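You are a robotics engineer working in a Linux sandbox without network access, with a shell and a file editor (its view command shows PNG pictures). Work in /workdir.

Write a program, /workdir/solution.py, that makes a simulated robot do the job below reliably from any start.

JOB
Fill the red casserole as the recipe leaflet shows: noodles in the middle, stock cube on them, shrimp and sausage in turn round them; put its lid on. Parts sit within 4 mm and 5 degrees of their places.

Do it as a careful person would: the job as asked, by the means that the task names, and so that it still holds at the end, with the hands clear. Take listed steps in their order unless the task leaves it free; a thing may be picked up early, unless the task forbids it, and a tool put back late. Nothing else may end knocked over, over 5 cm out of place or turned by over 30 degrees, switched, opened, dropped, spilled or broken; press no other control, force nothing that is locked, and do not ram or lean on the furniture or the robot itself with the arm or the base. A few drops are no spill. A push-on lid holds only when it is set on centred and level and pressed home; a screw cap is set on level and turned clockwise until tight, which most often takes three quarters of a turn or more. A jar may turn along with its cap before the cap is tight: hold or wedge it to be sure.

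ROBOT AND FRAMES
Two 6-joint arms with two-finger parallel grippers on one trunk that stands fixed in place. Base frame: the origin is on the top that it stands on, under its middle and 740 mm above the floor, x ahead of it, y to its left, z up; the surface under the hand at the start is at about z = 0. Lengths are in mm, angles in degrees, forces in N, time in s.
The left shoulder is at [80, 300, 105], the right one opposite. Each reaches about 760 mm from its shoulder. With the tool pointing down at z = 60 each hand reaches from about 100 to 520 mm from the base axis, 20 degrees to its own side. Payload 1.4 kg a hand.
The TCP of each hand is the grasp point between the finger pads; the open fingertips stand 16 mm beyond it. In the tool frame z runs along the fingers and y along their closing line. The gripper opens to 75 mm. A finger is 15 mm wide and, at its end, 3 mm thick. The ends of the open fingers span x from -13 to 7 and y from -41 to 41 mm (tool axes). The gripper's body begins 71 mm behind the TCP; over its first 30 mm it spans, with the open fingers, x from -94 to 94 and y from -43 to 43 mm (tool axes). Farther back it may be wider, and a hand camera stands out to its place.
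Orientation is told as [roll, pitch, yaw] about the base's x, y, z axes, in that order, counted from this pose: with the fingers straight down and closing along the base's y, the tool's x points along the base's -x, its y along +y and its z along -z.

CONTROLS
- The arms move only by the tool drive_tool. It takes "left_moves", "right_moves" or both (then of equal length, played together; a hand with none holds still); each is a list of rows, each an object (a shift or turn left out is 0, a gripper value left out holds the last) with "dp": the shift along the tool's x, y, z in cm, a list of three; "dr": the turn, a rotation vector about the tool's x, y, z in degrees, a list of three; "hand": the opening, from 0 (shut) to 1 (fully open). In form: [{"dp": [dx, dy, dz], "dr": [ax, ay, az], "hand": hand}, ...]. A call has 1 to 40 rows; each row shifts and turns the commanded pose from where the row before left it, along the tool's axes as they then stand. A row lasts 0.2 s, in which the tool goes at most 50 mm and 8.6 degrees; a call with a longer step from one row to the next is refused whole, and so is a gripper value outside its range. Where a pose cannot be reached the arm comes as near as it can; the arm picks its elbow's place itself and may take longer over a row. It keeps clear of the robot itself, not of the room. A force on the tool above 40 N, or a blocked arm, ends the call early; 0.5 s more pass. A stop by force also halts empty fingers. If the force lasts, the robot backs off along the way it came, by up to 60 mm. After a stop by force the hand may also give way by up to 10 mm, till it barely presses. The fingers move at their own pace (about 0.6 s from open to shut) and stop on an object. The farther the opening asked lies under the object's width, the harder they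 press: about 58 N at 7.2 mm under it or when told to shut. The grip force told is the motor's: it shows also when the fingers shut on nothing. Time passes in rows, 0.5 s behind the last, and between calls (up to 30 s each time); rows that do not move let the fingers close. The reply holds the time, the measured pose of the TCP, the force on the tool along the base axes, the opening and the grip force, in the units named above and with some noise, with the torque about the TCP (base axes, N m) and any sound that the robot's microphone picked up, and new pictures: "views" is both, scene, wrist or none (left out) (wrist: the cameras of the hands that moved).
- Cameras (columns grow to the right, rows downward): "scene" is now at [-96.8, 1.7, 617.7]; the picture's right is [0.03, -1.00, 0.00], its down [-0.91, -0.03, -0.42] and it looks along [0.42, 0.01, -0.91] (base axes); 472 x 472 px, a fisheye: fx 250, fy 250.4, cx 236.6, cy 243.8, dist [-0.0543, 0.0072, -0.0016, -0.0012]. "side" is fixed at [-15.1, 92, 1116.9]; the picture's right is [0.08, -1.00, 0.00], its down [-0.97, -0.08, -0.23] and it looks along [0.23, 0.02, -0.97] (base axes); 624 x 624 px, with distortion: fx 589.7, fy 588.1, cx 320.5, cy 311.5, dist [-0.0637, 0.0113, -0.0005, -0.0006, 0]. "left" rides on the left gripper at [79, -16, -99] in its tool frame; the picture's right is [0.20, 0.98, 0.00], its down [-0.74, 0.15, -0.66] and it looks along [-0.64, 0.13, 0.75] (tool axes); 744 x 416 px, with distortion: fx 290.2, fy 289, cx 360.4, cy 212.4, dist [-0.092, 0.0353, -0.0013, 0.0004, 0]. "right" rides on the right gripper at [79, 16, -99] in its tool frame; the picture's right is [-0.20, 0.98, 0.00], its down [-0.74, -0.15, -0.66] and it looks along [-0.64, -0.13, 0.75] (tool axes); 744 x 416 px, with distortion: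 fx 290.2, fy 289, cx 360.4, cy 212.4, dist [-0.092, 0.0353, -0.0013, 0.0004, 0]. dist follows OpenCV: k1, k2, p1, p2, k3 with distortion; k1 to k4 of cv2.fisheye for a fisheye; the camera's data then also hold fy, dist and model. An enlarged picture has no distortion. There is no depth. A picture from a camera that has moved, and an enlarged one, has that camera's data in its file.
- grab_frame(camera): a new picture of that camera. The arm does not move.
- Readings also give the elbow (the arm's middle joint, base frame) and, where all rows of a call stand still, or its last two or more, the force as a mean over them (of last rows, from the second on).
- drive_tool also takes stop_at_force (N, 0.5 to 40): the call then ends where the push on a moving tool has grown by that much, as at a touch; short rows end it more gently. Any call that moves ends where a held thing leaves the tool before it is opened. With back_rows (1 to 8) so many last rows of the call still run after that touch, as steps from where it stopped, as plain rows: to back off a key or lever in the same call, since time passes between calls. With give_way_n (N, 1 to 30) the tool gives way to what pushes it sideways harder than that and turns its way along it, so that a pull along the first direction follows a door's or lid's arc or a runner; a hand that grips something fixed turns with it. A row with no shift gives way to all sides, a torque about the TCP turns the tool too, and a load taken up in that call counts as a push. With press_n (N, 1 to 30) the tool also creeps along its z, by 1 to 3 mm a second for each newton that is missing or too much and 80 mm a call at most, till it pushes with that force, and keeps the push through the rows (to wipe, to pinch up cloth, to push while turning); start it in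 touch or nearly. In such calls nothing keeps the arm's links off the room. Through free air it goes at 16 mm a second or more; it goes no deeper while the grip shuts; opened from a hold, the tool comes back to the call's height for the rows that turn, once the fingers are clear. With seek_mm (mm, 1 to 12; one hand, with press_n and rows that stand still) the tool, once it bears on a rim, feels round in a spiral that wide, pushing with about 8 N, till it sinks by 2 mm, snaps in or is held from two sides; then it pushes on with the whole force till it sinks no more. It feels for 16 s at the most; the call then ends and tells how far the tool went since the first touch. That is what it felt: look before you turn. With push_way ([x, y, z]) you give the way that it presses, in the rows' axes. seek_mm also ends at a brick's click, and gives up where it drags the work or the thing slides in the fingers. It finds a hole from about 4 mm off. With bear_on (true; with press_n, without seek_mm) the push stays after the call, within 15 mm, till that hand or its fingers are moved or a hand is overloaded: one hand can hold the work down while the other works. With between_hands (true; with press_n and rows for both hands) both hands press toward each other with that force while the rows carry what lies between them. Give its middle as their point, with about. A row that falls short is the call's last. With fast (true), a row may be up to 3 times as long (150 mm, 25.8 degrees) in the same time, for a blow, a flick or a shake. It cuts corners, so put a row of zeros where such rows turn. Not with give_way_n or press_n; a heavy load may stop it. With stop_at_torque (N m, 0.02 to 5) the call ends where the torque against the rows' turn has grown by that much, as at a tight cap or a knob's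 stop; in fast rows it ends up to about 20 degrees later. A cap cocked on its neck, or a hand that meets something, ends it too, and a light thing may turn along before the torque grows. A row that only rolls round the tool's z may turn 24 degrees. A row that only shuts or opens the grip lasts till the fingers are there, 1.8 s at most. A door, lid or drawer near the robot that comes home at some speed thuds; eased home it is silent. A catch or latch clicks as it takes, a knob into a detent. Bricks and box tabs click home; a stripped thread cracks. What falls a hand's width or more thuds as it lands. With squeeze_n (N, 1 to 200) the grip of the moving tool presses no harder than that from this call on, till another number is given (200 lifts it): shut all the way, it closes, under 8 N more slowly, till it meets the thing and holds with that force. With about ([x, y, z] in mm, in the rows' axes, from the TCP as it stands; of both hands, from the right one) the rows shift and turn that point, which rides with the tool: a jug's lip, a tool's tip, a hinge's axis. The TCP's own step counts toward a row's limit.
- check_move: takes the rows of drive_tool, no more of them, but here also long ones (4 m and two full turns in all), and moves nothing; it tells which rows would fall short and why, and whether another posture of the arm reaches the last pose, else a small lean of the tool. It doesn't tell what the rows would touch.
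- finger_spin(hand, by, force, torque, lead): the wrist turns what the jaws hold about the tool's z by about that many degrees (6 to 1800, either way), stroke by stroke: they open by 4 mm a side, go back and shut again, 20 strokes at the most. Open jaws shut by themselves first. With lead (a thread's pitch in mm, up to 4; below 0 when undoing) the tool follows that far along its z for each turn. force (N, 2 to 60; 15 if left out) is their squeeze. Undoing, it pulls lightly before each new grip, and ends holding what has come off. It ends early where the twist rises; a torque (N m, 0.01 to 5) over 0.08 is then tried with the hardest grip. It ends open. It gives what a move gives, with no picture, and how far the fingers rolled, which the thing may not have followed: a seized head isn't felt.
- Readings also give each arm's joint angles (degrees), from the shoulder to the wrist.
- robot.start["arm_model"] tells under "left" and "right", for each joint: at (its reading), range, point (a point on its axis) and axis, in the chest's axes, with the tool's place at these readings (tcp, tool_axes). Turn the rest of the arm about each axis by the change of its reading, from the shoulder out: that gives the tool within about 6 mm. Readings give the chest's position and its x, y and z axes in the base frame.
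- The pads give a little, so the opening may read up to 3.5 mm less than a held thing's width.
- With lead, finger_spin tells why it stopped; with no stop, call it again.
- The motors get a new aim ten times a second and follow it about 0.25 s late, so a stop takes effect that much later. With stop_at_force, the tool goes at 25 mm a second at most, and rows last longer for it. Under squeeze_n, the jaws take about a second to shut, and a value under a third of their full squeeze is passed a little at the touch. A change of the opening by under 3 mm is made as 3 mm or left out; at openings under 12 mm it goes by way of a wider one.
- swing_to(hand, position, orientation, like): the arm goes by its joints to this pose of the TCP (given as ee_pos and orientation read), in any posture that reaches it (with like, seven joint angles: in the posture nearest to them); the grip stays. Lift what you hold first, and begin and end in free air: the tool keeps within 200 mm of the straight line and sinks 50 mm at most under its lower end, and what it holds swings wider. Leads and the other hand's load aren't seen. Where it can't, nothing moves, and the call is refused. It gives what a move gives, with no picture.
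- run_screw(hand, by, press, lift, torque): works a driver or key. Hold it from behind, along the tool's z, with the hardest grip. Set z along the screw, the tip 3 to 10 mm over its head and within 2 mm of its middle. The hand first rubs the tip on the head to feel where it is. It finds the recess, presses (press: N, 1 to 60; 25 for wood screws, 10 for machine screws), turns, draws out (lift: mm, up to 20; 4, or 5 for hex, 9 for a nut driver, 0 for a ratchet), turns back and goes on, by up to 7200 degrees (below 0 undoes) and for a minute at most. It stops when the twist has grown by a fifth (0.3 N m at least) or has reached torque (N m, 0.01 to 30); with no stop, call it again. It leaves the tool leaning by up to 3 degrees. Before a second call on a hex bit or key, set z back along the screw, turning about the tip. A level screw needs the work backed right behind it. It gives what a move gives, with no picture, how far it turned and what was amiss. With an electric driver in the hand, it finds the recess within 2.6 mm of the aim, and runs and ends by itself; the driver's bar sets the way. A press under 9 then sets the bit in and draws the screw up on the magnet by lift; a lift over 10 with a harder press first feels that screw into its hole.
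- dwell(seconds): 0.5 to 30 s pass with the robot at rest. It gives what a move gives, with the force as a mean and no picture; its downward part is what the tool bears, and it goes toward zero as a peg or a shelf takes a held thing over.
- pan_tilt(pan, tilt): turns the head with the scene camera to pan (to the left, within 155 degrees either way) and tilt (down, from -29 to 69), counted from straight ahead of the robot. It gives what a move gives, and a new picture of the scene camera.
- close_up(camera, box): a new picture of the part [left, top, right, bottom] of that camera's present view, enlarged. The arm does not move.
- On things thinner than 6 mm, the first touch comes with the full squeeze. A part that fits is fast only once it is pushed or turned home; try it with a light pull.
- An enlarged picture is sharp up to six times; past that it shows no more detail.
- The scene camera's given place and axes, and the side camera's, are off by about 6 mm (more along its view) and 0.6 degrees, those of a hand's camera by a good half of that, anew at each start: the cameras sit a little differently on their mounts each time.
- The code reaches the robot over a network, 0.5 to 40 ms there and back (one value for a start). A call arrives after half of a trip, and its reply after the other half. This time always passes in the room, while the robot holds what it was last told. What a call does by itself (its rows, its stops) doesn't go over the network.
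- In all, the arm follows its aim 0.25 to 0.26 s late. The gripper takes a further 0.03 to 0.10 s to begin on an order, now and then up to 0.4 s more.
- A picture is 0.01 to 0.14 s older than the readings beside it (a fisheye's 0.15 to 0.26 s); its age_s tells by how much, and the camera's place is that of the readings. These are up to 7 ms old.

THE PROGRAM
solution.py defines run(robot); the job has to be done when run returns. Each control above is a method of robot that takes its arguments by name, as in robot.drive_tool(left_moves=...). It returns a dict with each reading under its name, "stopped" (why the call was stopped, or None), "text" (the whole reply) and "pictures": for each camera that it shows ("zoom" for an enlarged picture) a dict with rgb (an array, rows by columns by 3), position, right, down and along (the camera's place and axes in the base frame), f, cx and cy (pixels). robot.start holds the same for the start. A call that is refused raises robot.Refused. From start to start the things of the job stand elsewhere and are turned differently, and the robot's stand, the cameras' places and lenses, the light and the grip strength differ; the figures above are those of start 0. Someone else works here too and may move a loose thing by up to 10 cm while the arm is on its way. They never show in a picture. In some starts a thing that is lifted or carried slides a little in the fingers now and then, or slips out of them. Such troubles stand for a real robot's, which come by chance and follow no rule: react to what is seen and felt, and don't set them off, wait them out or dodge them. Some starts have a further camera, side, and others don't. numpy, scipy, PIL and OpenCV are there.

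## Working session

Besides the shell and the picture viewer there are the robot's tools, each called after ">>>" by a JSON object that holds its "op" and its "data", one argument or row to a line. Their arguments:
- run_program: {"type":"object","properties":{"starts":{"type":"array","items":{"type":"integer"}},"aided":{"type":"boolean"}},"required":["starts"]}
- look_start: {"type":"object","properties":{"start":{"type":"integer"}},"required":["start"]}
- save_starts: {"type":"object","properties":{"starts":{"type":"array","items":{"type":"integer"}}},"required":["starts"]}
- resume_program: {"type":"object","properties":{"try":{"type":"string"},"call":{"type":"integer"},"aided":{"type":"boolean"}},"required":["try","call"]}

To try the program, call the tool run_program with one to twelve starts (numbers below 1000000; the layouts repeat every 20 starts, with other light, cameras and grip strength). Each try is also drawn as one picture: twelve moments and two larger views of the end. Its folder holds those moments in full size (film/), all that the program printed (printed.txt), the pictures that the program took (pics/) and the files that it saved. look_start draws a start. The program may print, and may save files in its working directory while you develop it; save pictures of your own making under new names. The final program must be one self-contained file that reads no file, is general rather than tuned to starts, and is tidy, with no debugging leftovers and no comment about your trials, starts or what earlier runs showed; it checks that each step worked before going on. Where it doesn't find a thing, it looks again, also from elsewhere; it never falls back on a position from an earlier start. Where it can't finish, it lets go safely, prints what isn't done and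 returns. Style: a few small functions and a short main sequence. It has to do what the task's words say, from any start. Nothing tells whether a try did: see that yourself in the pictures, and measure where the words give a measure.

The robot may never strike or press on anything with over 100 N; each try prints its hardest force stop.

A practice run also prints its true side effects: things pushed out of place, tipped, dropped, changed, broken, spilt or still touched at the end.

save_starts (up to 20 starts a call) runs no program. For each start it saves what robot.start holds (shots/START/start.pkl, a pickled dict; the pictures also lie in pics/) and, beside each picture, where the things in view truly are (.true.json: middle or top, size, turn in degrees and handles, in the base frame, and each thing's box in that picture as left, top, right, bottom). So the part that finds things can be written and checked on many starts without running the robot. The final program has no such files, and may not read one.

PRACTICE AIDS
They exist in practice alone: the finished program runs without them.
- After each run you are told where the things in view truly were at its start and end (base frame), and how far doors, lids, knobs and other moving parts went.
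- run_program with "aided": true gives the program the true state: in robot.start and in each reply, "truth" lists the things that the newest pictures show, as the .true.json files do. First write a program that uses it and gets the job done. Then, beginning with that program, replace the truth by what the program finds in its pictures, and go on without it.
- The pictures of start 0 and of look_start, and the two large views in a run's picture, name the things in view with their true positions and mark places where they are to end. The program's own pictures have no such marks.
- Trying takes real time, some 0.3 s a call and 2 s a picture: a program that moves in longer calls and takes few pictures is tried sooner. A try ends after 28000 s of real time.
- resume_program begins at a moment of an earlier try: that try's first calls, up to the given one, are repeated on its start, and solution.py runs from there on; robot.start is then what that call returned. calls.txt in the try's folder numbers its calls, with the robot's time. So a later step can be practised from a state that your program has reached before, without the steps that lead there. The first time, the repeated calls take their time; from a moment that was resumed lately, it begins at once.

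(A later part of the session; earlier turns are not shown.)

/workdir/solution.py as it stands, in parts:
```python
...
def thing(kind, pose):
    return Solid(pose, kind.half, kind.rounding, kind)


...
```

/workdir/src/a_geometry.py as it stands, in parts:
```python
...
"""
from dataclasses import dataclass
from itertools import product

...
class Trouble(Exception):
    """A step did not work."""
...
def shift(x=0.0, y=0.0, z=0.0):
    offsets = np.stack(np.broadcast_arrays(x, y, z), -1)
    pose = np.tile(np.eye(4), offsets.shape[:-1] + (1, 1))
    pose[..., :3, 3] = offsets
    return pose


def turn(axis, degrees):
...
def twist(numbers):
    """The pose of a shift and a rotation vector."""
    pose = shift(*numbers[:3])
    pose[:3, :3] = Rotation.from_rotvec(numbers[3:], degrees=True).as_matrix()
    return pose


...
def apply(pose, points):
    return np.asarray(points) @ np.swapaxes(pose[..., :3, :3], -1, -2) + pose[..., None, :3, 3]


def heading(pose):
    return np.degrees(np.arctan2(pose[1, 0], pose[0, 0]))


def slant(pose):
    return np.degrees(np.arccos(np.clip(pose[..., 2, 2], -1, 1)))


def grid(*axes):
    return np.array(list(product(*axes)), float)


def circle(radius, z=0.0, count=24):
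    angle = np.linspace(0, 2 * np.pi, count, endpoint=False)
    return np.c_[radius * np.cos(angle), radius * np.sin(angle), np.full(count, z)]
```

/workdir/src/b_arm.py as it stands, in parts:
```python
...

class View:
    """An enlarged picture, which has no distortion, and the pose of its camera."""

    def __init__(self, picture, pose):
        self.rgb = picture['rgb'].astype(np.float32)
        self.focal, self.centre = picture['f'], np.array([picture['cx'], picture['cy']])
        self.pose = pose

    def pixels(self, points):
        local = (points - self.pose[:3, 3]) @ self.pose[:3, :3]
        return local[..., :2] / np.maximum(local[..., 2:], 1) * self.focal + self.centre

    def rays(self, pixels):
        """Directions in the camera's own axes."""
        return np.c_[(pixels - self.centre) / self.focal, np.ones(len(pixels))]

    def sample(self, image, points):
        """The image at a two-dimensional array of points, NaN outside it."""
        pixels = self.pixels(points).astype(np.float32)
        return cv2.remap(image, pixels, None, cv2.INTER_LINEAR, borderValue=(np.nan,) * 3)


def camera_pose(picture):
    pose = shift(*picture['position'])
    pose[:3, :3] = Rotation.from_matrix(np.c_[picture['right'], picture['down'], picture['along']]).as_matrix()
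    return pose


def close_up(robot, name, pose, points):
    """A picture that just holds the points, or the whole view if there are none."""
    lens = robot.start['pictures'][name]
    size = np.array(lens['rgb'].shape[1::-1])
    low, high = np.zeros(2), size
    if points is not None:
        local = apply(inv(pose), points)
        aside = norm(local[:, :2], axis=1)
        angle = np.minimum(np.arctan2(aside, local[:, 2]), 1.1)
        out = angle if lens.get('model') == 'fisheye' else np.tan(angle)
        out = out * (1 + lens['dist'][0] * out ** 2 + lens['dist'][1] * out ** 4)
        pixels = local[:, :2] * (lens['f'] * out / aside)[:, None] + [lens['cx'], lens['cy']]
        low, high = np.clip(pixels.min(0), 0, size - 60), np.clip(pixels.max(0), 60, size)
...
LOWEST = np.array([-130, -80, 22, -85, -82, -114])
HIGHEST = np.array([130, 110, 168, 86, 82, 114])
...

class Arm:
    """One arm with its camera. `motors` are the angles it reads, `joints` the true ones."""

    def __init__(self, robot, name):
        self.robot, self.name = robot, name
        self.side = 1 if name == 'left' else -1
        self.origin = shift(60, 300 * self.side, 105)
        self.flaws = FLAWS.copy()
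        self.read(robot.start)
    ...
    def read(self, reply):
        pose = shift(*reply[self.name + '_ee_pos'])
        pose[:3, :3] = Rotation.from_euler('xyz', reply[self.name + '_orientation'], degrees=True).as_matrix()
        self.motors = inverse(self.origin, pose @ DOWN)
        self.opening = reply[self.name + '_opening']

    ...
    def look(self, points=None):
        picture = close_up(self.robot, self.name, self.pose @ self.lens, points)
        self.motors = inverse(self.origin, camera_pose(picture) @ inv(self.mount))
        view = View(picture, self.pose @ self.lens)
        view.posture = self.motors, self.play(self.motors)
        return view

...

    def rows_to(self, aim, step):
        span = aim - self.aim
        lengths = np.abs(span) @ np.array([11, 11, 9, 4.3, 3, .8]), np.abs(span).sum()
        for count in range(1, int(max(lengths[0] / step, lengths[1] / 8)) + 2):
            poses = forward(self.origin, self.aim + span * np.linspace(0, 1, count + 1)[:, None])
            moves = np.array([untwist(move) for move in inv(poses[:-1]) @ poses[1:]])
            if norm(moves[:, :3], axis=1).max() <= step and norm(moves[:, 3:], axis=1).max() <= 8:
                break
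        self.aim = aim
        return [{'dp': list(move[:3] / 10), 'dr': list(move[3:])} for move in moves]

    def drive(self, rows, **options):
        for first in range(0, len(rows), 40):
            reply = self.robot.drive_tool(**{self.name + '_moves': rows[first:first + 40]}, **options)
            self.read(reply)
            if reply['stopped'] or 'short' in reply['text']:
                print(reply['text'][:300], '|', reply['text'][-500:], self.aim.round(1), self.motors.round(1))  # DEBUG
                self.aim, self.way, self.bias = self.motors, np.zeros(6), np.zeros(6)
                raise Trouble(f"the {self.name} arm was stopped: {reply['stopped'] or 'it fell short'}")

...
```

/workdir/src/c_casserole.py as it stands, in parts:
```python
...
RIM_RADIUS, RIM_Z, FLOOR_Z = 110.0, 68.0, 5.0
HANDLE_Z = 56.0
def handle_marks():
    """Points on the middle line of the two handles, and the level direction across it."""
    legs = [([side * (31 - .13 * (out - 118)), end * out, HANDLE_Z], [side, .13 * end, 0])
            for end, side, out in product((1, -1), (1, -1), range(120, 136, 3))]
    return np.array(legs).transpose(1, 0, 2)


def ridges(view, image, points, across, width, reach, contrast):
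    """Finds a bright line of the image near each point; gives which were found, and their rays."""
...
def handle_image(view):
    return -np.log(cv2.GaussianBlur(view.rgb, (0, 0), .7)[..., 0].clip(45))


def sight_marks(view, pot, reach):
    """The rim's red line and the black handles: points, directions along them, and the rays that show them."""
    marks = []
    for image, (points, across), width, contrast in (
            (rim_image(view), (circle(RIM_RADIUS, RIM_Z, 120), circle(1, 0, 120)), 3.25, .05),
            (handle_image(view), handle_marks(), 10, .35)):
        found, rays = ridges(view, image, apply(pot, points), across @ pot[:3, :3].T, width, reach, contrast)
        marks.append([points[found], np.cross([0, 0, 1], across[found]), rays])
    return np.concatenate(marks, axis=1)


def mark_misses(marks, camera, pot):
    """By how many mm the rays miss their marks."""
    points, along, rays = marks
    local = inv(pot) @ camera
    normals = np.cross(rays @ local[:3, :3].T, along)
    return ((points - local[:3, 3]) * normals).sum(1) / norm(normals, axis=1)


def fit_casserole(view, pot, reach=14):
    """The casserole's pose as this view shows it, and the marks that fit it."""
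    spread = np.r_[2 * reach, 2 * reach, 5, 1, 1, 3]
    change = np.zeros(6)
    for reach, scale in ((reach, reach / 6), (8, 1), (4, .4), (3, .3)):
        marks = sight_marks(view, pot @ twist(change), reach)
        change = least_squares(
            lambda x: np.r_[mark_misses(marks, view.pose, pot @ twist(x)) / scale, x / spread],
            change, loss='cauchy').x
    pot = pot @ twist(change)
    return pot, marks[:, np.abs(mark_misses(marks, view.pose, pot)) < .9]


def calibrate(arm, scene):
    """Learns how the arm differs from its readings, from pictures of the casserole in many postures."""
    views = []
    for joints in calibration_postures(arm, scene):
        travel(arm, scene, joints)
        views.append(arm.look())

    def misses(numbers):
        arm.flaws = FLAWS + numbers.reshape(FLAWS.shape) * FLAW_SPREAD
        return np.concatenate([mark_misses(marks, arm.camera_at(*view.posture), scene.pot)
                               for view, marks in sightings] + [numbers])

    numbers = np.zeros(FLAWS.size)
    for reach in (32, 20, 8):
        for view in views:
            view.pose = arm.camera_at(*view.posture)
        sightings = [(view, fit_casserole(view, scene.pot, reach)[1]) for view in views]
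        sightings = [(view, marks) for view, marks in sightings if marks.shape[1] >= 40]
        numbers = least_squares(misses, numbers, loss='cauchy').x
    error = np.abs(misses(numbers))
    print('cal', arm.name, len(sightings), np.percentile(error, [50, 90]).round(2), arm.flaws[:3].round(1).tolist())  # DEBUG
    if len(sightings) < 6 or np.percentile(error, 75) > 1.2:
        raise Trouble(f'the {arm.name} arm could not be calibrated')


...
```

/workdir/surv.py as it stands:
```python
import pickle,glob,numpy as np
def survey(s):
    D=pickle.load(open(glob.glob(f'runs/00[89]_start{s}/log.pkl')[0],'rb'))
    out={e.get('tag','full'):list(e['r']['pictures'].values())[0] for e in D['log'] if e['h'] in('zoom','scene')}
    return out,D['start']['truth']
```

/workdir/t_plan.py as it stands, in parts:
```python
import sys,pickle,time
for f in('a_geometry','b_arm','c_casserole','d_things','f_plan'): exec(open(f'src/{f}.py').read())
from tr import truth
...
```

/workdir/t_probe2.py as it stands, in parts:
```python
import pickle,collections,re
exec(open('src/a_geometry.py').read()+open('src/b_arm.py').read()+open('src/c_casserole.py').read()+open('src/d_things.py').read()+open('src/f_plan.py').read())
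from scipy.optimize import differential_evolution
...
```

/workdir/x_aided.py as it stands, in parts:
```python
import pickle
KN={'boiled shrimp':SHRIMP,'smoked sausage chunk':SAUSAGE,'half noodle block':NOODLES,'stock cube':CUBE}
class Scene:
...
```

View /workdir/v/a.png

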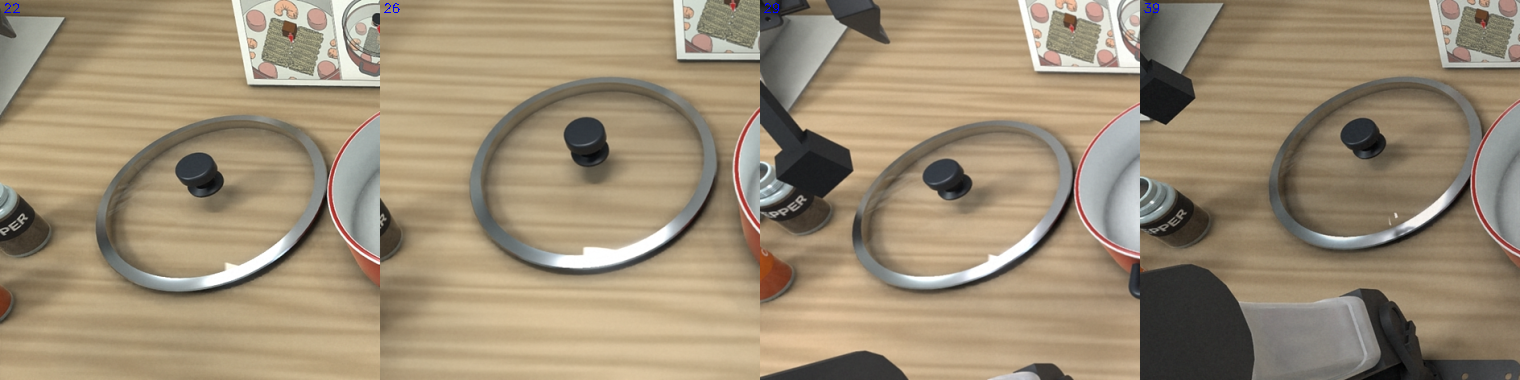

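```bash
cd /workdir
python3 - <<'E'
s=open('src/a_geometry.py').read()
s=s.replace("from dataclasses import dataclass\n","from dataclasses import dataclass, field, replace\nfrom functools import cached_property\n")
s+='''

def soften(misses):
    """Shrinks large misses, so that they count for little in a least-squares fit."""
    return np.sign(misses) * np.sqrt(np.log1p(misses ** 2))
'''
s=s.replace('''def grid(*axes):''','''def levelled(pose):
    return shift(*pose[:3, 3]) @ turn('z', heading(pose))


def about(pose, change):
    """The pose shifted, and turned about its own origin, along the base axes."""
    return shift(*pose[:3, 3]) @ change @ shift(*-pose[:3, 3]) @ pose


def grid(*axes):''')
open('src/a_geometry.py','w').write(s)

s=open('src/b_arm.py').read()
a=s.index("class View:");b=s.index("def camera_pose")
s=s[:a]+'''class View:
    """An enlarged picture, which has no distortion, with the pose of its camera and the shapes that block it."""

    def __init__(self, picture, pose, blocks=()):
        self.rgb = picture['rgb'].astype(np.float32)
        self.focal, self.centre = picture['f'], np.array([picture['cx'], picture['cy']])
        self.pose = pose
        self.clear = np.pad(np.ones(np.subtract(self.rgb.shape[:2], 8), bool), 4) & ~self.silhouette(blocks)

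    @cached_property
    def logs(self):
        return np.log(cv2.GaussianBlur(self.rgb, (0, 0), 1) + 12)

    def contrast(self, weights):
        image = self.logs @ np.float32(weights)
        return image - np.median(image[::4, ::4])

    @cached_property
    def warmth(self):
        """Red and brown are positive, yellow and green negative; wood, white and grey are zero."""
        return self.contrast([1, -1.75, .75])

    def pixels(self, points):
        return flatten(points, self.pose) * self.focal + self.centre

    def rays(self, pixels):
        """Directions in the camera's own axes."""
        return np.c_[(pixels - self.centre) / self.focal, np.ones(len(pixels))]

    def at_height(self, point, z):
        """Where the line of sight through a point is at a given height."""
        eye = self.pose[:3, 3]
        return eye + (point - eye) * (z - eye[2]) / (point[2] - eye[2])

    def sample(self, image, points):
        """The image at a two-dimensional array of points, NaN outside it."""
        pixels = self.pixels(points).astype(np.float32)
        return cv2.remap(np.float32(image), pixels, None, cv2.INTER_LINEAR, borderValue=(np.nan,) * 3)

    def shows(self, points):
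        column, row = np.clip(self.pixels(points), 0, np.subtract(self.clear.shape[::-1], 1)).astype(int).T
        return self.clear[row, column]

    def silhouette(self, shapes):
        return fill_hulls(self.rgb.shape[:2], map(self.pixels, shapes))


def flatten(points, camera):
    local = (points - camera[:3, 3]) @ camera[:3, :3]
    return local[..., :2] / np.maximum(local[..., 2:], 1)


def fill_hulls(size, pixel_sets):
    mask = np.zeros(size, np.uint8)
    for pixels in pixel_sets:
        cv2.fillConvexPoly(mask, cv2.convexHull(np.int32(np.clip(pixels, -1e5, 1e5).round())), 1)
    return mask > 0


'''+s[b:]
s=s.replace('''        view = View(picture, self.pose @ self.lens)
''','''        view = View(picture, self.pose @ self.lens, [apply(self.pose, finger) for finger in fingers(self.opening)])
''')
s=s.replace('''class Arm:''','''def fingers(opening):
    """The two fingers in the tool's axes, amply."""
    sections = ((18, -8, 6), (-12, -32, 8.5), (-37, -54, 18), (-55, -96, 26))
    return [np.array([(x, side * (opening / 2 + y), z) for z, back, thick in sections
                      for x, y in product((back, 10), (-2.5, thick))]) for side in (1, -1)]


class Arm:''')
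s=s.replace('''    def rows_to(self, aim, step):
        span = aim - self.aim
''','''    def rows_to(self, aim, step):
        aim = np.clip(aim, LOWEST - 1.5, HIGHEST + 1.5)
        span = aim - self.aim
''')
s=s.replace("""print(reply['text'][:300], '|', reply['text'][-500:], self.aim.round(1), self.motors.round(1))  # DEBUG""",
"""print('STOP', reply['stopped'], [x for x in reply['text'].split('\\n') if 'short' in x], self.aim.round(1), self.motors.round(1))  # DEBUG""")
open('src/b_arm.py','w').write(s)

s=open('src/c_casserole.py').read()
s=s.replace('''        found, rays = ridges(view, image, apply(pot, points), across @ pot[:3, :3].T, width, reach, contrast)
''','''        image = np.where(view.clear, image, np.nan)
        found, rays = ridges(view, image, apply(pot, points), across @ pot[:3, :3].T, width, reach, contrast)
''')
a=s.index("def fit_casserole");b=s.index("def calibrate(")
s=s[:a]+'''def fit_casserole(view, pot, reach, spread):
    """The casserole's pose as this view shows it, within a spread in its own axes, and the marks that fit it."""
    change = np.zeros(6)
    for reach, scale in ((reach, reach / 6), (min(reach, 8), 1), (4, .4), (3, .3)):
        marks = sight_marks(view, pot @ twist(change), reach)
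        change = least_squares(
            lambda x: np.r_[soften(mark_misses(marks, view.pose, pot @ twist(x)) / scale) / 2, x / spread], change).x
    pot = pot @ twist(change)
    return pot, marks[:, np.abs(mark_misses(marks, view.pose, pot)) < .9]


'''+s[b:]
s=s.replace("fit_casserole(view, scene.pot, reach)[1]) for view in views]","fit_casserole(view, scene.pot, reach, [reach, reach, 5, 1, 1, 3])[1])\n                     for view in views]")
open('src/c_casserole.py','w').write(s)
E
cat > src/d_things.py <<'E'


# ---------------------------------------------------------------- the things

@dataclass(eq=False)
class Kind:
    name: str
    half: tuple              # half its size
    rounding: float          # the corner radius of its outline from above
    pieces: list             # point sets whose convex hulls make up its shape
    turns: int               # how often it looks the same in a full turn
    warmth: tuple = ()       # the range of its colour, from the end that is nearer to zero
    glossy: bool = False     # whether its lower half takes on the colour of the ground
    grip_yaws: tuple = ()    # ways in which the fingers may close on it
    tip_gap: float = 6       # how far the fingertips stay above its foot
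    squeeze: float = 6       # N
    upright: 'Kind' = None   # what it is when stood up, if it lies on its side

    @property
    def family(self):
        return self.upright or self


@dataclass(eq=False)
class Solid:
    """A box with rounded upright edges."""
    pose: np.ndarray
    half: tuple
    rounding: float = 0

    def distance(self, points):
        local = np.abs(apply(inv(self.pose), points)) - self.half
        corner = local[..., :2] + self.rounding
        side = norm(np.maximum(corner, 0), axis=-1) + np.minimum(corner.max(-1), 0) - self.rounding
        return np.hypot(np.maximum(side, 0), np.maximum(local[..., 2], 0)) + np.minimum(
            np.maximum(side, local[..., 2]), 0)

    def corners(self):
        return apply(self.pose, block(self.half, 0))


@dataclass(eq=False)
class Thing:
    kind: Kind
    pose: np.ndarray
    surveyed: np.ndarray = None                  # its place as the head's camera saw it
    failed: list = field(default_factory=list)   # arms and grasps that did not work on it

    @property
    def middle(self):
        return self.pose[:3, 3]

    @property
    def solid(self):
        return Solid(self.pose, self.kind.half, self.kind.rounding)

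    def shapes(self, grown=0):
        return [apply(self.pose, piece * (1 + grown / np.array(self.kind.half))) for piece in self.kind.pieces]


def lathe(*rings):
    return np.vstack([circle(radius, z, 36) for radius, z in rings])


def block(half, bevel):
    return np.vstack([grid((1, -1), (1, -1), (1, -1)) * (np.array(half) - bevel * (1 - axis)) for axis in np.eye(3)])


def chain(*beads):
    """A bent body through beads given by x, y, z, radius and half height."""
    ball = np.vstack([circle(np.cos(angle), np.sin(angle), 16) for angle in np.radians(range(-88, 89, 22))])
    beads = [ball * [radius, radius, height] + [x, y, z] for x, y, z, radius, height in beads]
    return [np.vstack(pair) for pair in zip(beads, beads[1:])]


def fallen(kind):
    """The same thing on its side, with its axis along x."""
    return replace(kind, half=kind.half[::-1], rounding=min(kind.rounding, 4), turns=2, grip_yaws=(0, 90),
                   pieces=[apply(turn('y', 90), piece) for piece in kind.pieces], upright=kind)


def alike(kind):
    """The turns that leave a thing looking the same."""
    return turn('z', np.arange(kind.turns) * 360 / kind.turns)


NOODLES = Kind('noodle block', (23, 45, 12), 0, [block((22.8, 44.3, 9.3), 2.6)], 2, (-.12, -.33),
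               grip_yaws=(90,), squeeze=12)
SHRIMP = Kind('shrimp', (20.5, 16.5, 7.5), 13,
              chain((-11.5, -9.9, -1.8, 7.6, 5.7), (-14.2, -1.8, -.3, 7.2, 5.3), (-9.4, 5.5, .3, 8.7, 7.2),
                    (-1.6, 8.7, .3, 8.9, 7.3), (7, 5.3, 0, 9.7, 8.2), (11.5, -4, 0, 9.8, 7)), 1, (.05, 2),
              grip_yaws=(80, 90, 100, -80, -90, -100), tip_gap=1.5)
SAUSAGE = Kind('sausage', (16.5, 16.5, 14), 16.5,
               [lathe((13.8, -13.6), (15.8, -10.4), (16.7, -4), (16.7, 4), (15.8, 10.4), (13.8, 13.6))], 24, (.15, 2),
               glossy=True, grip_yaws=(0,))
CUBE = Kind('stock cube', (10.5, 10.5, 9.5), 0, [block((10.5, 10.5, 9.5), .6)], 4, (.05, 2), grip_yaws=(0,), tip_gap=4)
KNOB = Kind('lid', (17, 17, 6), 17, [lathe((16, -6), (17, -4), (17, 4), (15, 6)), lathe((8, -6), (8, -20)),
                                     lathe((15, -22), (9, -18))], 24, grip_yaws=(0,), tip_gap=-3, squeeze=200)
HOLED_ROUND = Kind('holed sausage round', (17, 17, 10.5), 17, [lathe((15, -10.5), (17, 0), (15, 10.5))], 24, (.15, 2))
PEPPER = Kind('pepper square', (16, 16, 5), 5, [block((16, 16, 5), 3)], 4, (-.35, -3))
POSTURES = {SAUSAGE: [SAUSAGE, fallen(SAUSAGE)], PEPPER: [PEPPER], NOODLES: [NOODLES], SHRIMP: [SHRIMP],
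            CUBE: [CUBE, fallen(CUBE)]}
KNOB_Z, LID_RADIUS = 52.0, 113.0

QUARTERS = turn('z', [0, 90, 180, 270])
RECIPE = ([(NOODLES, shift(x, 0, FLOOR_Z + 12)) for x in (23.8, -23.8)]
          + [(SHRIMP, quarter @ shift(-27.3, 76.6, FLOOR_Z + 7.5)) for quarter in QUARTERS]
          + [(SAUSAGE, quarter @ shift(29.3, 71, FLOOR_Z + 14)) for quarter in QUARTERS]
          + [(CUBE, shift(0, 0, FLOOR_Z + 24 + 9.5))])
E
cat > src/e_sight.py <<'E'


# ---------------------------------------------------------------- seeing things

def tone(view, kind):
    """1 where the picture has the colour of the kind, 0 on what lies behind it."""
    if kind is KNOB:
        return np.clip(-view.contrast([1, 0, 0]) / .3 - .7, 0, 1) * np.clip(2 - np.abs(view.warmth) / .05, 0, 1)
    return np.clip(view.warmth / (kind.warmth[0] * .7 + np.sign(kind.warmth[0]) * .06), 0, 1)


def hull_order(flat):
    return cv2.convexHull(np.float32(flat * 1000), returnPoints=False)[:, 0]


def covered(points, corners):
    """Which flat points lie within a convex polygon."""
    sides, offsets = np.roll(corners, -1, 0) - corners, points[:, None] - corners
    return (sides[:, 0] * offsets[..., 1] - sides[:, 1] * offsets[..., 0] > 0).all(1)


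def outline(kind, camera):
    """Points round a thing's outline, and the directions along it and out of it; all in the thing's axes."""
    loops = [piece[hull_order(flatten(piece, camera))] for piece in kind.pieces]
    found = []
    for loop in loops:
        loop = np.vstack([loop, loop[0]])
        way = np.r_[0, np.cumsum(norm(np.diff(flatten(loop, camera), axis=0), axis=1))] * norm(camera[:3, 3])
        stops = np.arange(0, way[-1], max(kind.half) / 14)
        behind, points, ahead = (np.array([np.interp(stops + lead, way, axis, period=way[-1]) for axis in loop.T]).T
                                 for lead in (-1, 0, 1))
        out = np.cross(ahead - behind, points - camera[:3, 3])
        found.append([points, ahead - behind, out / norm(out, axis=1)[:, None]])
    found = np.concatenate(found, axis=1)
    beside = flatten(found[0] + .05 * found[2], camera)
    return found[:, ~np.any([covered(beside, flatten(loop, camera)) for loop in loops], axis=0)]


def steps(view, image, points, out, reach):
    """Finds where the image drops from 1 to 0 near each point; gives which were found, and their rays."""
    side, pitch = 7, .25
    offsets = np.arange(-reach - side * pitch, reach + side * pitch + .1, pitch)
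    profiles = view.sample(image, points[:, None] + out[:, None] * offsets[:, None])
    windows = np.lib.stride_tricks.sliding_window_view(profiles, 2 * side + 1, axis=1)
    drop = np.nan_to_num(windows[..., :side].mean(2) - windows[..., -side:].mean(2))
    drop *= 1 - .3 * np.abs(offsets[side:-side]) / reach
    found = np.flatnonzero(drop.max(1) > .3)
    best = drop[found].argmax(1)
    window = windows[found, best]
    high, low = window[:, :3].mean(1), window[:, -3:].mean(1)
    share = np.clip((window.mean(1) - low) / np.maximum(high - low, .1), 0, 1)
    edge = offsets[side + best] + (share - .5) * (2 * side + 1) * pitch
    return found, view.rays(view.pixels(points[found] + out[found] * edge[:, None]))


def sight_outline(view, image, kind, pose, reach):
    """The marks on the part of a thing's outline that is in sight, and how many there should be."""
    points, along, out = outline(kind, inv(pose) @ view.pose)
    spots = apply(pose, points)
    shown = np.flatnonzero(view.shows(spots) & (spots[:, 2] > pose[2, 3] - (5 if kind.glossy else 99)))
    if not len(shown):
        return np.zeros((3, 0, 3)), 0
    found, rays = steps(view, image, spots[shown], out[shown] @ pose[:3, :3].T, reach)
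    return np.array([points[shown[found]], along[shown[found]], rays]), len(shown)


def fit_thing(views, kind, pose, spread, reach=6):
    """The pose that fits the outlines best within a spread along the base axes, and how well, from 0 to 1."""
    def misses(change):
        moved = about(pose, twist(change))
        return [mark_misses(marks, view.pose, moved) for view, (marks, _) in zip(views, sightings)]

    images, change = [tone(view, kind) for view in views], np.zeros(6)
    for reach in np.linspace(reach, 2.5, 3):
        sightings = [sight_outline(view, image, kind, about(pose, twist(change)), reach)
                     for view, image in zip(views, images)]
        change = least_squares(lambda x: np.r_[soften(np.concatenate(misses(x)) * 3 / reach) / 2, x / spread],
                               change, x_scale=spread, ftol=1e-3).x
    quality = min(np.exp(-(miss / 1.3) ** 2).sum() / max(count, 20)
                  for miss, (_, count) in zip(misses(change), sightings))
    return about(pose, twist(change)), quality


def match(view, kind, spot, reach, ground):
    """The level pose near a spot at which a thing's silhouette best covers its colour."""
    sight = (spot - view.pose[:3, 3]) / norm(spot - view.pose[:3, 3])
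    across = np.cross(view.pose[:3, 1], sight) / norm(np.cross(view.pose[:3, 1], sight))
    plane = np.array([across, np.cross(sight, across)])
    size = int(norm(kind.half)) + 6
    offsets = np.arange(-size - reach, size + reach + 1)
    image = np.where(view.clear, tone(view, kind) - .5, 0)
    patch = np.nan_to_num(view.sample(image, spot + np.dstack(np.meshgrid(offsets, offsets)) @ plane))
    options = []
    for spin in turn('z', np.arange(0, 360 / kind.turns, 15)):
        inside = np.uint8(fill_hulls((2 * size + 1,) * 2, (apply(spin, p) @ plane.T + size for p in kind.pieces)))
        template = 2 * np.float32(inside) - cv2.dilate(inside, np.ones((7, 7)))
        _, score, _, corner = cv2.minMaxLoc(cv2.matchTemplate(patch, template, cv2.TM_CCORR))
        options.append((score, spot + np.subtract(corner, reach) @ plane, spin))
    _, point, spin = max(options, key=lambda option: option[0])
    for _ in range(2):
        point = view.at_height(point, ground(point) + kind.half[2])
    return shift(*point) @ spin


def recognise(views, kinds, spot, reach, ground):
    """Which of the kinds lies near a spot, how it lies and how well that fits; level unless clearly tilted."""
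    starts = [(kind, match(views[0], kind, spot, reach, ground)) for kind in kinds]
    rise = .5 if len(views) == 1 else 4
    fits = [(kind, *fit_thing(views, kind, pose, [6, 6, rise, .2, .2, 15])) for kind, pose in starts]
    if max(fit[2] for fit in fits) < .85:
        for (kind, pose), (x, y) in product(starts, ((1, 0), (-1, 0), (0, 1), (0, -1))):
            pose, quality = fit_thing(views, kind, about(pose, twist([0, 0, 0, 22 * x, 22 * y, 0])),
                                      [6, 6, rise + 1, 15, 15, 15])
            fits.append((kind, pose, quality - (.08 if 10 < slant(pose) < 55 else 1)))
    return max(fits, key=lambda fit: fit[2])


def has_hole(view, pose):
    """Whether the top of an upright piece of sausage has a dark hole in it."""
    top = view.at_height(pose[:3, 3] + [0, 0, 10.5], pose[2, 3] + 10.5)
    patch = view.sample(view.logs[..., 0], top + grid(range(-7, 8), range(-7, 8), [0])[None])
    return np.percentile(patch, 6) < np.percentile(patch, 75) - .55


def find_things(view, free, ground):
    """The things within the free part of a picture."""
    things = []
    for family, kinds in POSTURES.items():
        mask = free & (view.warmth > min(family.warmth)) & (view.warmth < max(family.warmth))
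        mask = cv2.morphologyEx(np.uint8(mask), cv2.MORPH_CLOSE, np.ones((3, 3)))
        for _ in range(16):
            depth = cv2.distanceTransform(mask, cv2.DIST_L2, 3)
            _, deepest, _, pixel = cv2.minMaxLoc(depth)
            spot = view.at_height(apply(view.pose, view.rays([pixel]))[0], 20)
            if deepest * norm(spot - view.pose[:3, 3]) / view.focal < .55 * min(family.half):
                break
            kind, pose, quality = recognise([view], kinds, spot, int(max(family.half)), ground)
            cv2.circle(mask, pixel, int(deepest * 1.3), 0, -1)
            found = Thing(HOLED_ROUND if family is SAUSAGE and has_hole(view, pose) else kind, pose, pose[:3, 3])
            body = view.silhouette(found.shapes())
            if quality > .4 and mask[body].size and free[body].mean() > .7 and view.shows(found.middle[None])[0]:
                found.quality = quality  # DEBUG
                things.append(found)
                free = free & ~view.silhouette(found.shapes(2))
                mask &= free
    return things
E
cat > src/g_scene.py <<'E'


# ---------------------------------------------------------------- the survey by the head's camera

PLAN = np.stack(np.meshgrid(np.arange(-100, 900, 2.), np.arange(-750, 850, 2.), 0, indexing='ij'), -1)[:, :, 0]
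BOARD = (150, 100, 4.5)


def from_above(view, image, z):
    return np.nan_to_num(view.sample(image, PLAN + [0, 0, z]))


def paleness(view):
    """0 on the wooden table, 1 on what is white, grey or black."""
    blue = view.logs @ np.float32([0, -1, 1])
    table = view.sample(blue, PLAN[20:140:4, 200:600:4])
    return np.clip((blue - np.nanpercentile(table, 30)) / .1 - .4, 0, 1)


def locate(plan, pattern, yaws=(0,)):
    """The pose at which a plan view best shows a pattern of 1 and -1, and how well."""
    offsets = np.arange(-190, 191, 2)
    local = grid(offsets, offsets, [0]).reshape(len(offsets), -1, 3)
    options = []
    for yaw in yaws:
        template = np.float32(pattern(apply(turn('z', -yaw), local)))
        template /= np.where(template > 0, (template > 0).sum(), (template < 0).sum())
        _, score, _, (column, row) = cv2.minMaxLoc(cv2.filter2D(plan, -1, template, borderType=cv2.BORDER_CONSTANT))
        options.append((shift(*PLAN[row, column]) @ turn('z', yaw), score))
    return max(options, key=lambda option: option[1])


def ring(radius, width):
    def pattern(points):
        inward = radius - norm(points, axis=-1)
        return 1. * (np.abs(inward) < width / 2) - ((inward > width) & (inward < width + 20))
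    return pattern


def slab(points):
    distance = Solid(shift(), BOARD[:2] + (99,)).distance(points)
    return 1. * ((distance < 0) & (distance > -25)) - ((distance > 0) & (distance < 14))


def find_casserole(wide, look):
    """The casserole's pose from its red rim and its handles."""
    pot, _ = locate(from_above(wide, np.clip(wide.warmth / .2, 0, 1), RIM_Z), ring(RIM_RADIUS, 6))
    view = look(apply(pot, circle(160, RIM_Z)))
    spins = turn('z', np.arange(-180, 0, 2))
    darkness = np.nanmean(view.sample(handle_image(view), apply(pot @ spins, handle_marks()[0])), axis=1)
    pot, marks = fit_casserole(view, pot @ spins[np.nanargmax(darkness)], 10, [10, 10, 6, .4, .4, 4])
    if marks.shape[1] < 60:
        raise Trouble('the casserole is not in sight')
    return pot


def find_leaflets(wide, pot, board):
    """The leaning leaflets and the wall, from where the bare table ends."""
    wood = from_above(wide, (paleness(wide) < .5) & (np.abs(wide.warmth) < .045), 0) > .5
    _, labels, stats, _ = cv2.connectedComponentsWithStats(cv2.morphologyEx(np.uint8(wood), cv2.MORPH_OPEN, np.ones((4, 4))))
    wood &= (labels > 0) & (stats[labels, cv2.CC_STAT_AREA] > 700)
    far, y = (wood * PLAN[..., 0]).max(0), PLAN[0, :, 1]
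    foot = np.percentile(far[np.abs(y - pot[1, 3]) < 170], 80)
    gap = (far > foot + 60) & (np.abs(y - board[1, 3]) < 190)
    if gap.sum() < 20:
        return [leaning(foot, -900, 900)], foot
    right, left, wall = y[gap].min(), y[gap].max(), np.percentile(far[gap], 60)
    other_foot = np.percentile(far[(y < right - 25) & (y > right - 130)], 80)
    return [leaning(foot, left - 4, 900), leaning(other_foot, -900, right + 4),
            Solid(shift(wall + 50), (50, 900, 400))], wall


def leaning(foot, right, left):
    return Solid(shift(foot, (right + left) / 2) @ turn('y', 27.5) @ shift(60, 0, 153), (60, (left - right) / 2, 153))


class Scene:
    """Where everything is. Heights count from what the casserole stands on."""

    def __init__(self, robot):
        self.robot = robot
        self.head = camera_pose(robot.pan_tilt(pan=0, tilt=55)['pictures']['scene'])
        self.correction, self.things = np.eye(4), []
        wide = self.look()
        seen = find_casserole(wide, self.look)
        self.correction = shift(z=-seen[2, 3])
        self.pot = levelled(self.correction @ seen)
        wide = self.look()
        self.find_board_and_lid(wide)
        self.walls, self.depth = find_leaflets(wide, self.pot, self.board)
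        self.span = self.board[1, 3] - 300, self.lid[1, 3] + 130
        self.walls += [Solid(shift(500, y + side * 200), (370, 200, 170)) for y, side in zip(self.span, (-1, 1))]

    def look(self, points=None):
        picture = close_up(self.robot, 'scene', self.correction @ self.head, points)
        return View(picture, self.correction @ camera_pose(picture))

    def find_board_and_lid(self, wide):
        pale = paleness(wide)
        self.board, _ = locate(from_above(wide, pale * (wide.contrast([0, 1, 0]) > -.25), 9), slab, range(-12, 13, 2))
        self.lid, _ = locate(from_above(wide, pale, 12), ring(LID_RADIUS - 5, 9))

    def inside(self, point):
        return norm(point[:2] - self.pot[:2, 3]) < RIM_RADIUS

    def ground(self, point):
        """The height of what a thing at this point stands on."""
        if self.inside(point):
            return FLOOR_Z
        return 2 * BOARD[2] * (Solid(self.board, BOARD).distance(point[None] * [1, 1, 0])[0] < 0)

    def fixtures(self):
        """What the hand keeps clear of, besides the loose things and the casserole's wall."""
        handles = [Solid(self.pot @ shift(0, y, HANDLE_Z), (37, 21, 6), 10) for y in (131, -131)]
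        return self.walls + handles + [Solid(self.board, BOARD[:2] + (5,)), Solid(self.lid, (LID_RADIUS, LID_RADIUS, 30), LID_RADIUS),
                                       Solid(self.lid, (17, 17, 58), 17)]

    def scan(self, y, known):
        """Adds the things on a strip of the table to those known."""
        for near in (60, (self.depth - 20) / 2):
            view = self.look(grid((near, near + (self.depth + 20) / 2), (y - 190, y + 190), (15,)))
            hidden = [wall.corners() for wall in self.walls] + [apply(self.pot, lathe((110, 0), (117, RIM_Z)))]
            hidden += [shape for thing in known for shape in thing.shapes(2)]
            known = known + find_things(view, view.clear & ~view.silhouette(hidden), self.ground)
        return known
E
cat > lg.py <<'E'
import pickle,sys,time,glob
for f in('a_geometry','b_arm','c_casserole','d_things','e_sight','f_plan','g_scene'): exec(compile(open(f'/workdir/src/{f}.py').read(),f'src/{f}.py','exec'))
np.set_printoptions(precision=1,suppress=True,linewidth=170)
KN={'boiled shrimp':SHRIMP,'smoked sausage chunk':SAUSAGE,'half noodle block':NOODLES,'stock cube':CUBE}
KK={k.name:k for k in KN.values()}
def load(*runs):
    out=[]
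    for r in runs:
        for i,l in enumerate(pickle.load(open(f'/workdir/runs/{r}/log.pkl','rb'))['log']):
            l['id']=f"{r[:3]}.{r.split('start')[1]}:{i}";d=l['v']
            l['view']=View(dict(rgb=d['rgb'],f=d['focal'],cx=d['centre'][0],cy=d['centre'][1]),d['pose'],[apply(l['tool'],f) for f in fingers(l['opening'])] if l.get('tool') is not None else [])
            if l.get('kind'):
                T=[t for t in l['truth'] if t['name'] in KN and KN[t['name']].name==l['kind']]
                if T:
                    t=min(T,key=lambda t:norm(t['centre']-l['at']));l['P']=shift(*t['centre'])@turn('z',t['yaw']);l['tilt']=t['tilt']
            out.append(l)
    return out
def sheet(ims,cols,w,h,name='v/a.png'):
    rows=[]
    for r in range(0,len(ims),cols):
        row=[]
        for n,im in ims[r:r+cols]:
            im=np.nan_to_num(im).clip(0,255).astype(np.uint8)
            if im.ndim==2: im=np.dstack([im]*3)
            k=min(w/im.shape[1],h/im.shape[0]);t=np.zeros((h,w,3),np.uint8);m=cv2.resize(im,None,fx=k,fy=k,interpolation=cv2.INTER_AREA)[:h,:w];t[:m.shape[0],:m.shape[1]]=m
            cv2.putText(t,n,(3,12),0,.42,(0,0,255),1);row.append(t)
        while len(row)<cols: row.append(np.zeros((h,w,3),np.uint8))
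        rows.append(np.hstack(row))
    cv2.imwrite(name,np.vstack(rows)[...,::-1])
def draw(v,kind,P,pad=None,im=None,marks=True):
    if im is None: im=(v.rgb*np.where(v.clear,1,.6)[...,None]).astype(np.uint8)
    p,a,o=outline(kind,inv(P)@v.pose);px=v.pixels(apply(P,p))
    for x in px: cv2.circle(im,tuple(np.round(x*8).astype(int)),8,(0,0,255),-1,cv2.LINE_AA,3)
    if marks:
        m,n=sight_outline(v,tone(v,kind),kind,P,2.5)
        for x in m[2][:,:2]*v.focal+v.centre: cv2.circle(im,tuple(np.round(x*8).astype(int)),7,(0,255,0),-1,cv2.LINE_AA,3)
    if pad:
        lo=np.clip(px.min(0)-pad,0,None).astype(int);hi=(px.max(0)+pad).astype(int);im=im[lo[1]:hi[1],lo[0]:hi[0]]
    return im
E
cat > t9.py <<'E'
from lg import *
from surv import survey
class Fake:
    def __init__(s,S): s.S=S;s.start=dict(pictures=dict(scene=S['full']));s.seq=['all','pot','all','near','far']
    def pan_tilt(s,**k): return dict(pictures=dict(scene=s.S['full']))
    def close_up(s,**k): return dict(pictures=dict(zoom=s.S[s.seq.pop(0)]))
out={}
for s in map(int,sys.argv[1:]) if sys.argv[1:] else range(20,40):
    S,T=survey(s);t0=time.time();sc=Scene(Fake(S));t1=time.time();th=sc.scan(0,[]);t2=time.time();sc.robot=None;sc.things=th;out[s]=sc
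    g=lambda n:[t for t in T if t['name']==n]
    c=g('red casserole')[0];off=sc.pot[:2,3]-c['centre'][:2];b=g('white prep board');lid=g('casserole lid')
    w=sc.walls;foot=lambda w:(w.pose@shift(-60,0,-153))[0,3]-c['centre'][0]
    print(s,'pot',off,round(heading(sc.pot)-c['yaw'],1),'dz',sc.correction[2,3].round(1),'board',b and np.r_[sc.board[:2,3]-b[0]['centre'][:2]-off,heading(sc.board)-b[0]['yaw']-90],'lid',lid and sc.lid[:2,3]-lid[0]['centre'][:2]-off,'leaf',np.array([foot(w[0]),foot(w[1]),w[0].pose[1,3]-w[0].half[1]-c['centre'][1],w[1].pose[1,3]+w[1].half[1]-c['centre'][1],sc.depth-c['centre'][0]]).round(),'t %.1f %.1f'%(t1-t0,t2-t1))
    used=[];msg=[];errs=[]
    for t in T:
        if t['name'] not in KN: continue
        m=[x for x in th if norm(x.middle[:2]-off-t['centre'][:2])<16 and x.kind.family is KN[t['name']]]
        if not m: msg.append(f"MISSED {t['name']} {t['centre']} {t['tilt']}");continue
        x=m[0];used.append(x);errs.append(norm(x.middle[:2]-off-t['centre'][:2]));tl=90 if x.kind.upright else slant(x.pose);yaw=(heading(x.pose)-t['yaw']+180/x.kind.turns)%(360/x.kind.turns)-180/x.kind.turns
        if abs(tl-t['tilt'])>10 or x.quality<.6 or t['tilt']>10 or (abs(yaw)>12 and x.kind.family is not SAUSAGE): msg.append(f"{x.kind.name} tilt {tl:.0f}/{t['tilt']} dyaw {yaw:.0f} q{x.quality:.2f}")
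    msg+=[f"EXTRA {x.kind.name} {x.middle.round()} q{x.quality:.2f}" for x in th if x not in used and x.kind not in(PEPPER,HOLED_ROUND)]
    print('    maxerr %.1f'%max(errs),'rounds',sum(x.kind is HOLED_ROUND for x in th),'peppers',sum(x.kind is PEPPER for x in th),'; '.join(msg))
E
time python3 t9.py 20 21 22 23 24 25
```

```text
20 pot [-0.9 12. ] 0.9 dz -5.4 board [] lid [-0.1  3. ] leaf [ 175.  177. -194. -368.  371.] t 0.4 3.1
    maxerr 2.7 rounds 3 peppers 1 MISSED boiled shrimp [155.0, -26.0, 16.0] 0; sausage tilt 90/90 dyaw -85 q0.93; shrimp tilt 12/0 dyaw -3 q0.70; shrimp tilt 14/0 dyaw -3 q0.71; MISSED half noodle block [571.0, -150.0, 12.0] 0; MISSED half noodle block [363.0, -69.0, 21.0] 0; MISSED stock cube [365.0, -204.0, 11.0] 90
21 pot [-2.4 -0.1] 0.4 dz -6.8 board [] lid [1.4 0.1] leaf [ 186.  190. -226. -388.  390.] t 0.4 1.9
    maxerr 2.4 rounds 2 peppers 1 shrimp tilt 18/0 dyaw 4 q0.73; shrimp tilt 18/0 dyaw 3 q0.77; MISSED smoked sausage chunk [442.0, -235.0, 14.0] 0; shrimp tilt 21/0 dyaw -1 q0.76; noodle block tilt 17/0 dyaw 2 q0.76; MISSED half noodle block [375.0, -118.0, 21.0] 0; MISSED stock cube [482.0, -177.0, 10.0] 0
22 pot [-4.7 -0.2] -0.4 dz -2.5 board [] lid [8.7 3.2] leaf [ 175.  161. -162. -388.  357.] t 0.4 3.5
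    maxerr 7.1 rounds 2 peppers 1 shrimp tilt 18/0 dyaw 5 q0.73; MISSED boiled shrimp [412.0, -147.0, 16.0] 0; MISSED smoked sausage chunk [664.0, -184.0, 14.0] 0; MISSED smoked sausage chunk [614.0, -68.0, 14.0] 0; MISSED half noodle block [404.0, -58.0, 21.0] 0; MISSED half noodle block [486.0, -58.0, 21.0] 0; MISSED stock cube [481.0, -189.0, 19.0] 0
23 pot [ 9.2 -3.3] 0.6 dz -1.4 board [] lid [-1.2 -0.7] leaf [ 217.  209. -227. -379.  409.] t 0.4 2.4
    maxerr 2.5 rounds 2 peppers 1 shrimp tilt 19/31 dyaw -8 q0.59; shrimp tilt 19/0 dyaw -4 q0.72; shrimp tilt 15/0 dyaw -4 q0.71; MISSED boiled shrimp [542.0, -242.0, 7.0] 0; MISSED smoked sausage chunk [342.0, -269.0, 23.0] 0; noodle block tilt 14/0 dyaw 3 q0.74; MISSED half noodle block [385.0, -145.0, 21.0] 0; MISSED stock cube [480.0, -270.0, 10.0] 0; EXTRA stock cube [ -9. -29.  10.] q0.60
24 pot [2.6 7.5] 0.7 dz 4.6 board [] lid [0.4 1.5] leaf [ 181.  181. -216. -372.  375.] t 0.4 1.2
    maxerr 2.8 rounds 2 peppers 1 shrimp tilt 28/26 dyaw -8 q0.58; shrimp tilt 18/20 dyaw 12 q0.60; MISSED boiled shrimp [597.0, -211.0, 7.0] 0; MISSED smoked sausage chunk [667.0, -259.0, 14.0] 0; MISSED half noodle block [396.0, -173.0, 21.0] 0; MISSED half noodle block [486.0, -158.0, 21.0] 0; MISSED stock cube [613.0, -272.0, 10.0] 0
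25 pot [7.  0.6] 0.5 dz 12.8 board [] lid [3.  1.4] leaf [ 197.  189. -220. -382.  387.] t 0.4 1.5
    maxerr 2.3 rounds 2 peppers 1 shrimp tilt 22/0 dyaw 5 q0.71; sausage tilt 90/25 dyaw -72 q0.88; MISSED boiled shrimp [546.0, -139.0, 7.0] 0; sausage tilt 90/0 dyaw 83 q0.92; MISSED smoked sausage chunk [386.0, -181.0, 23.0] 0; noodle block tilt 25/0 dyaw 2 q0.74; MISSED half noodle block [426.0, -52.0, 21.0] 0; MISSED stock cube [479.0, -195.0, 14.0] 19
real	0m16.666s
user	0m16.505s
sys	0m0.283s
```

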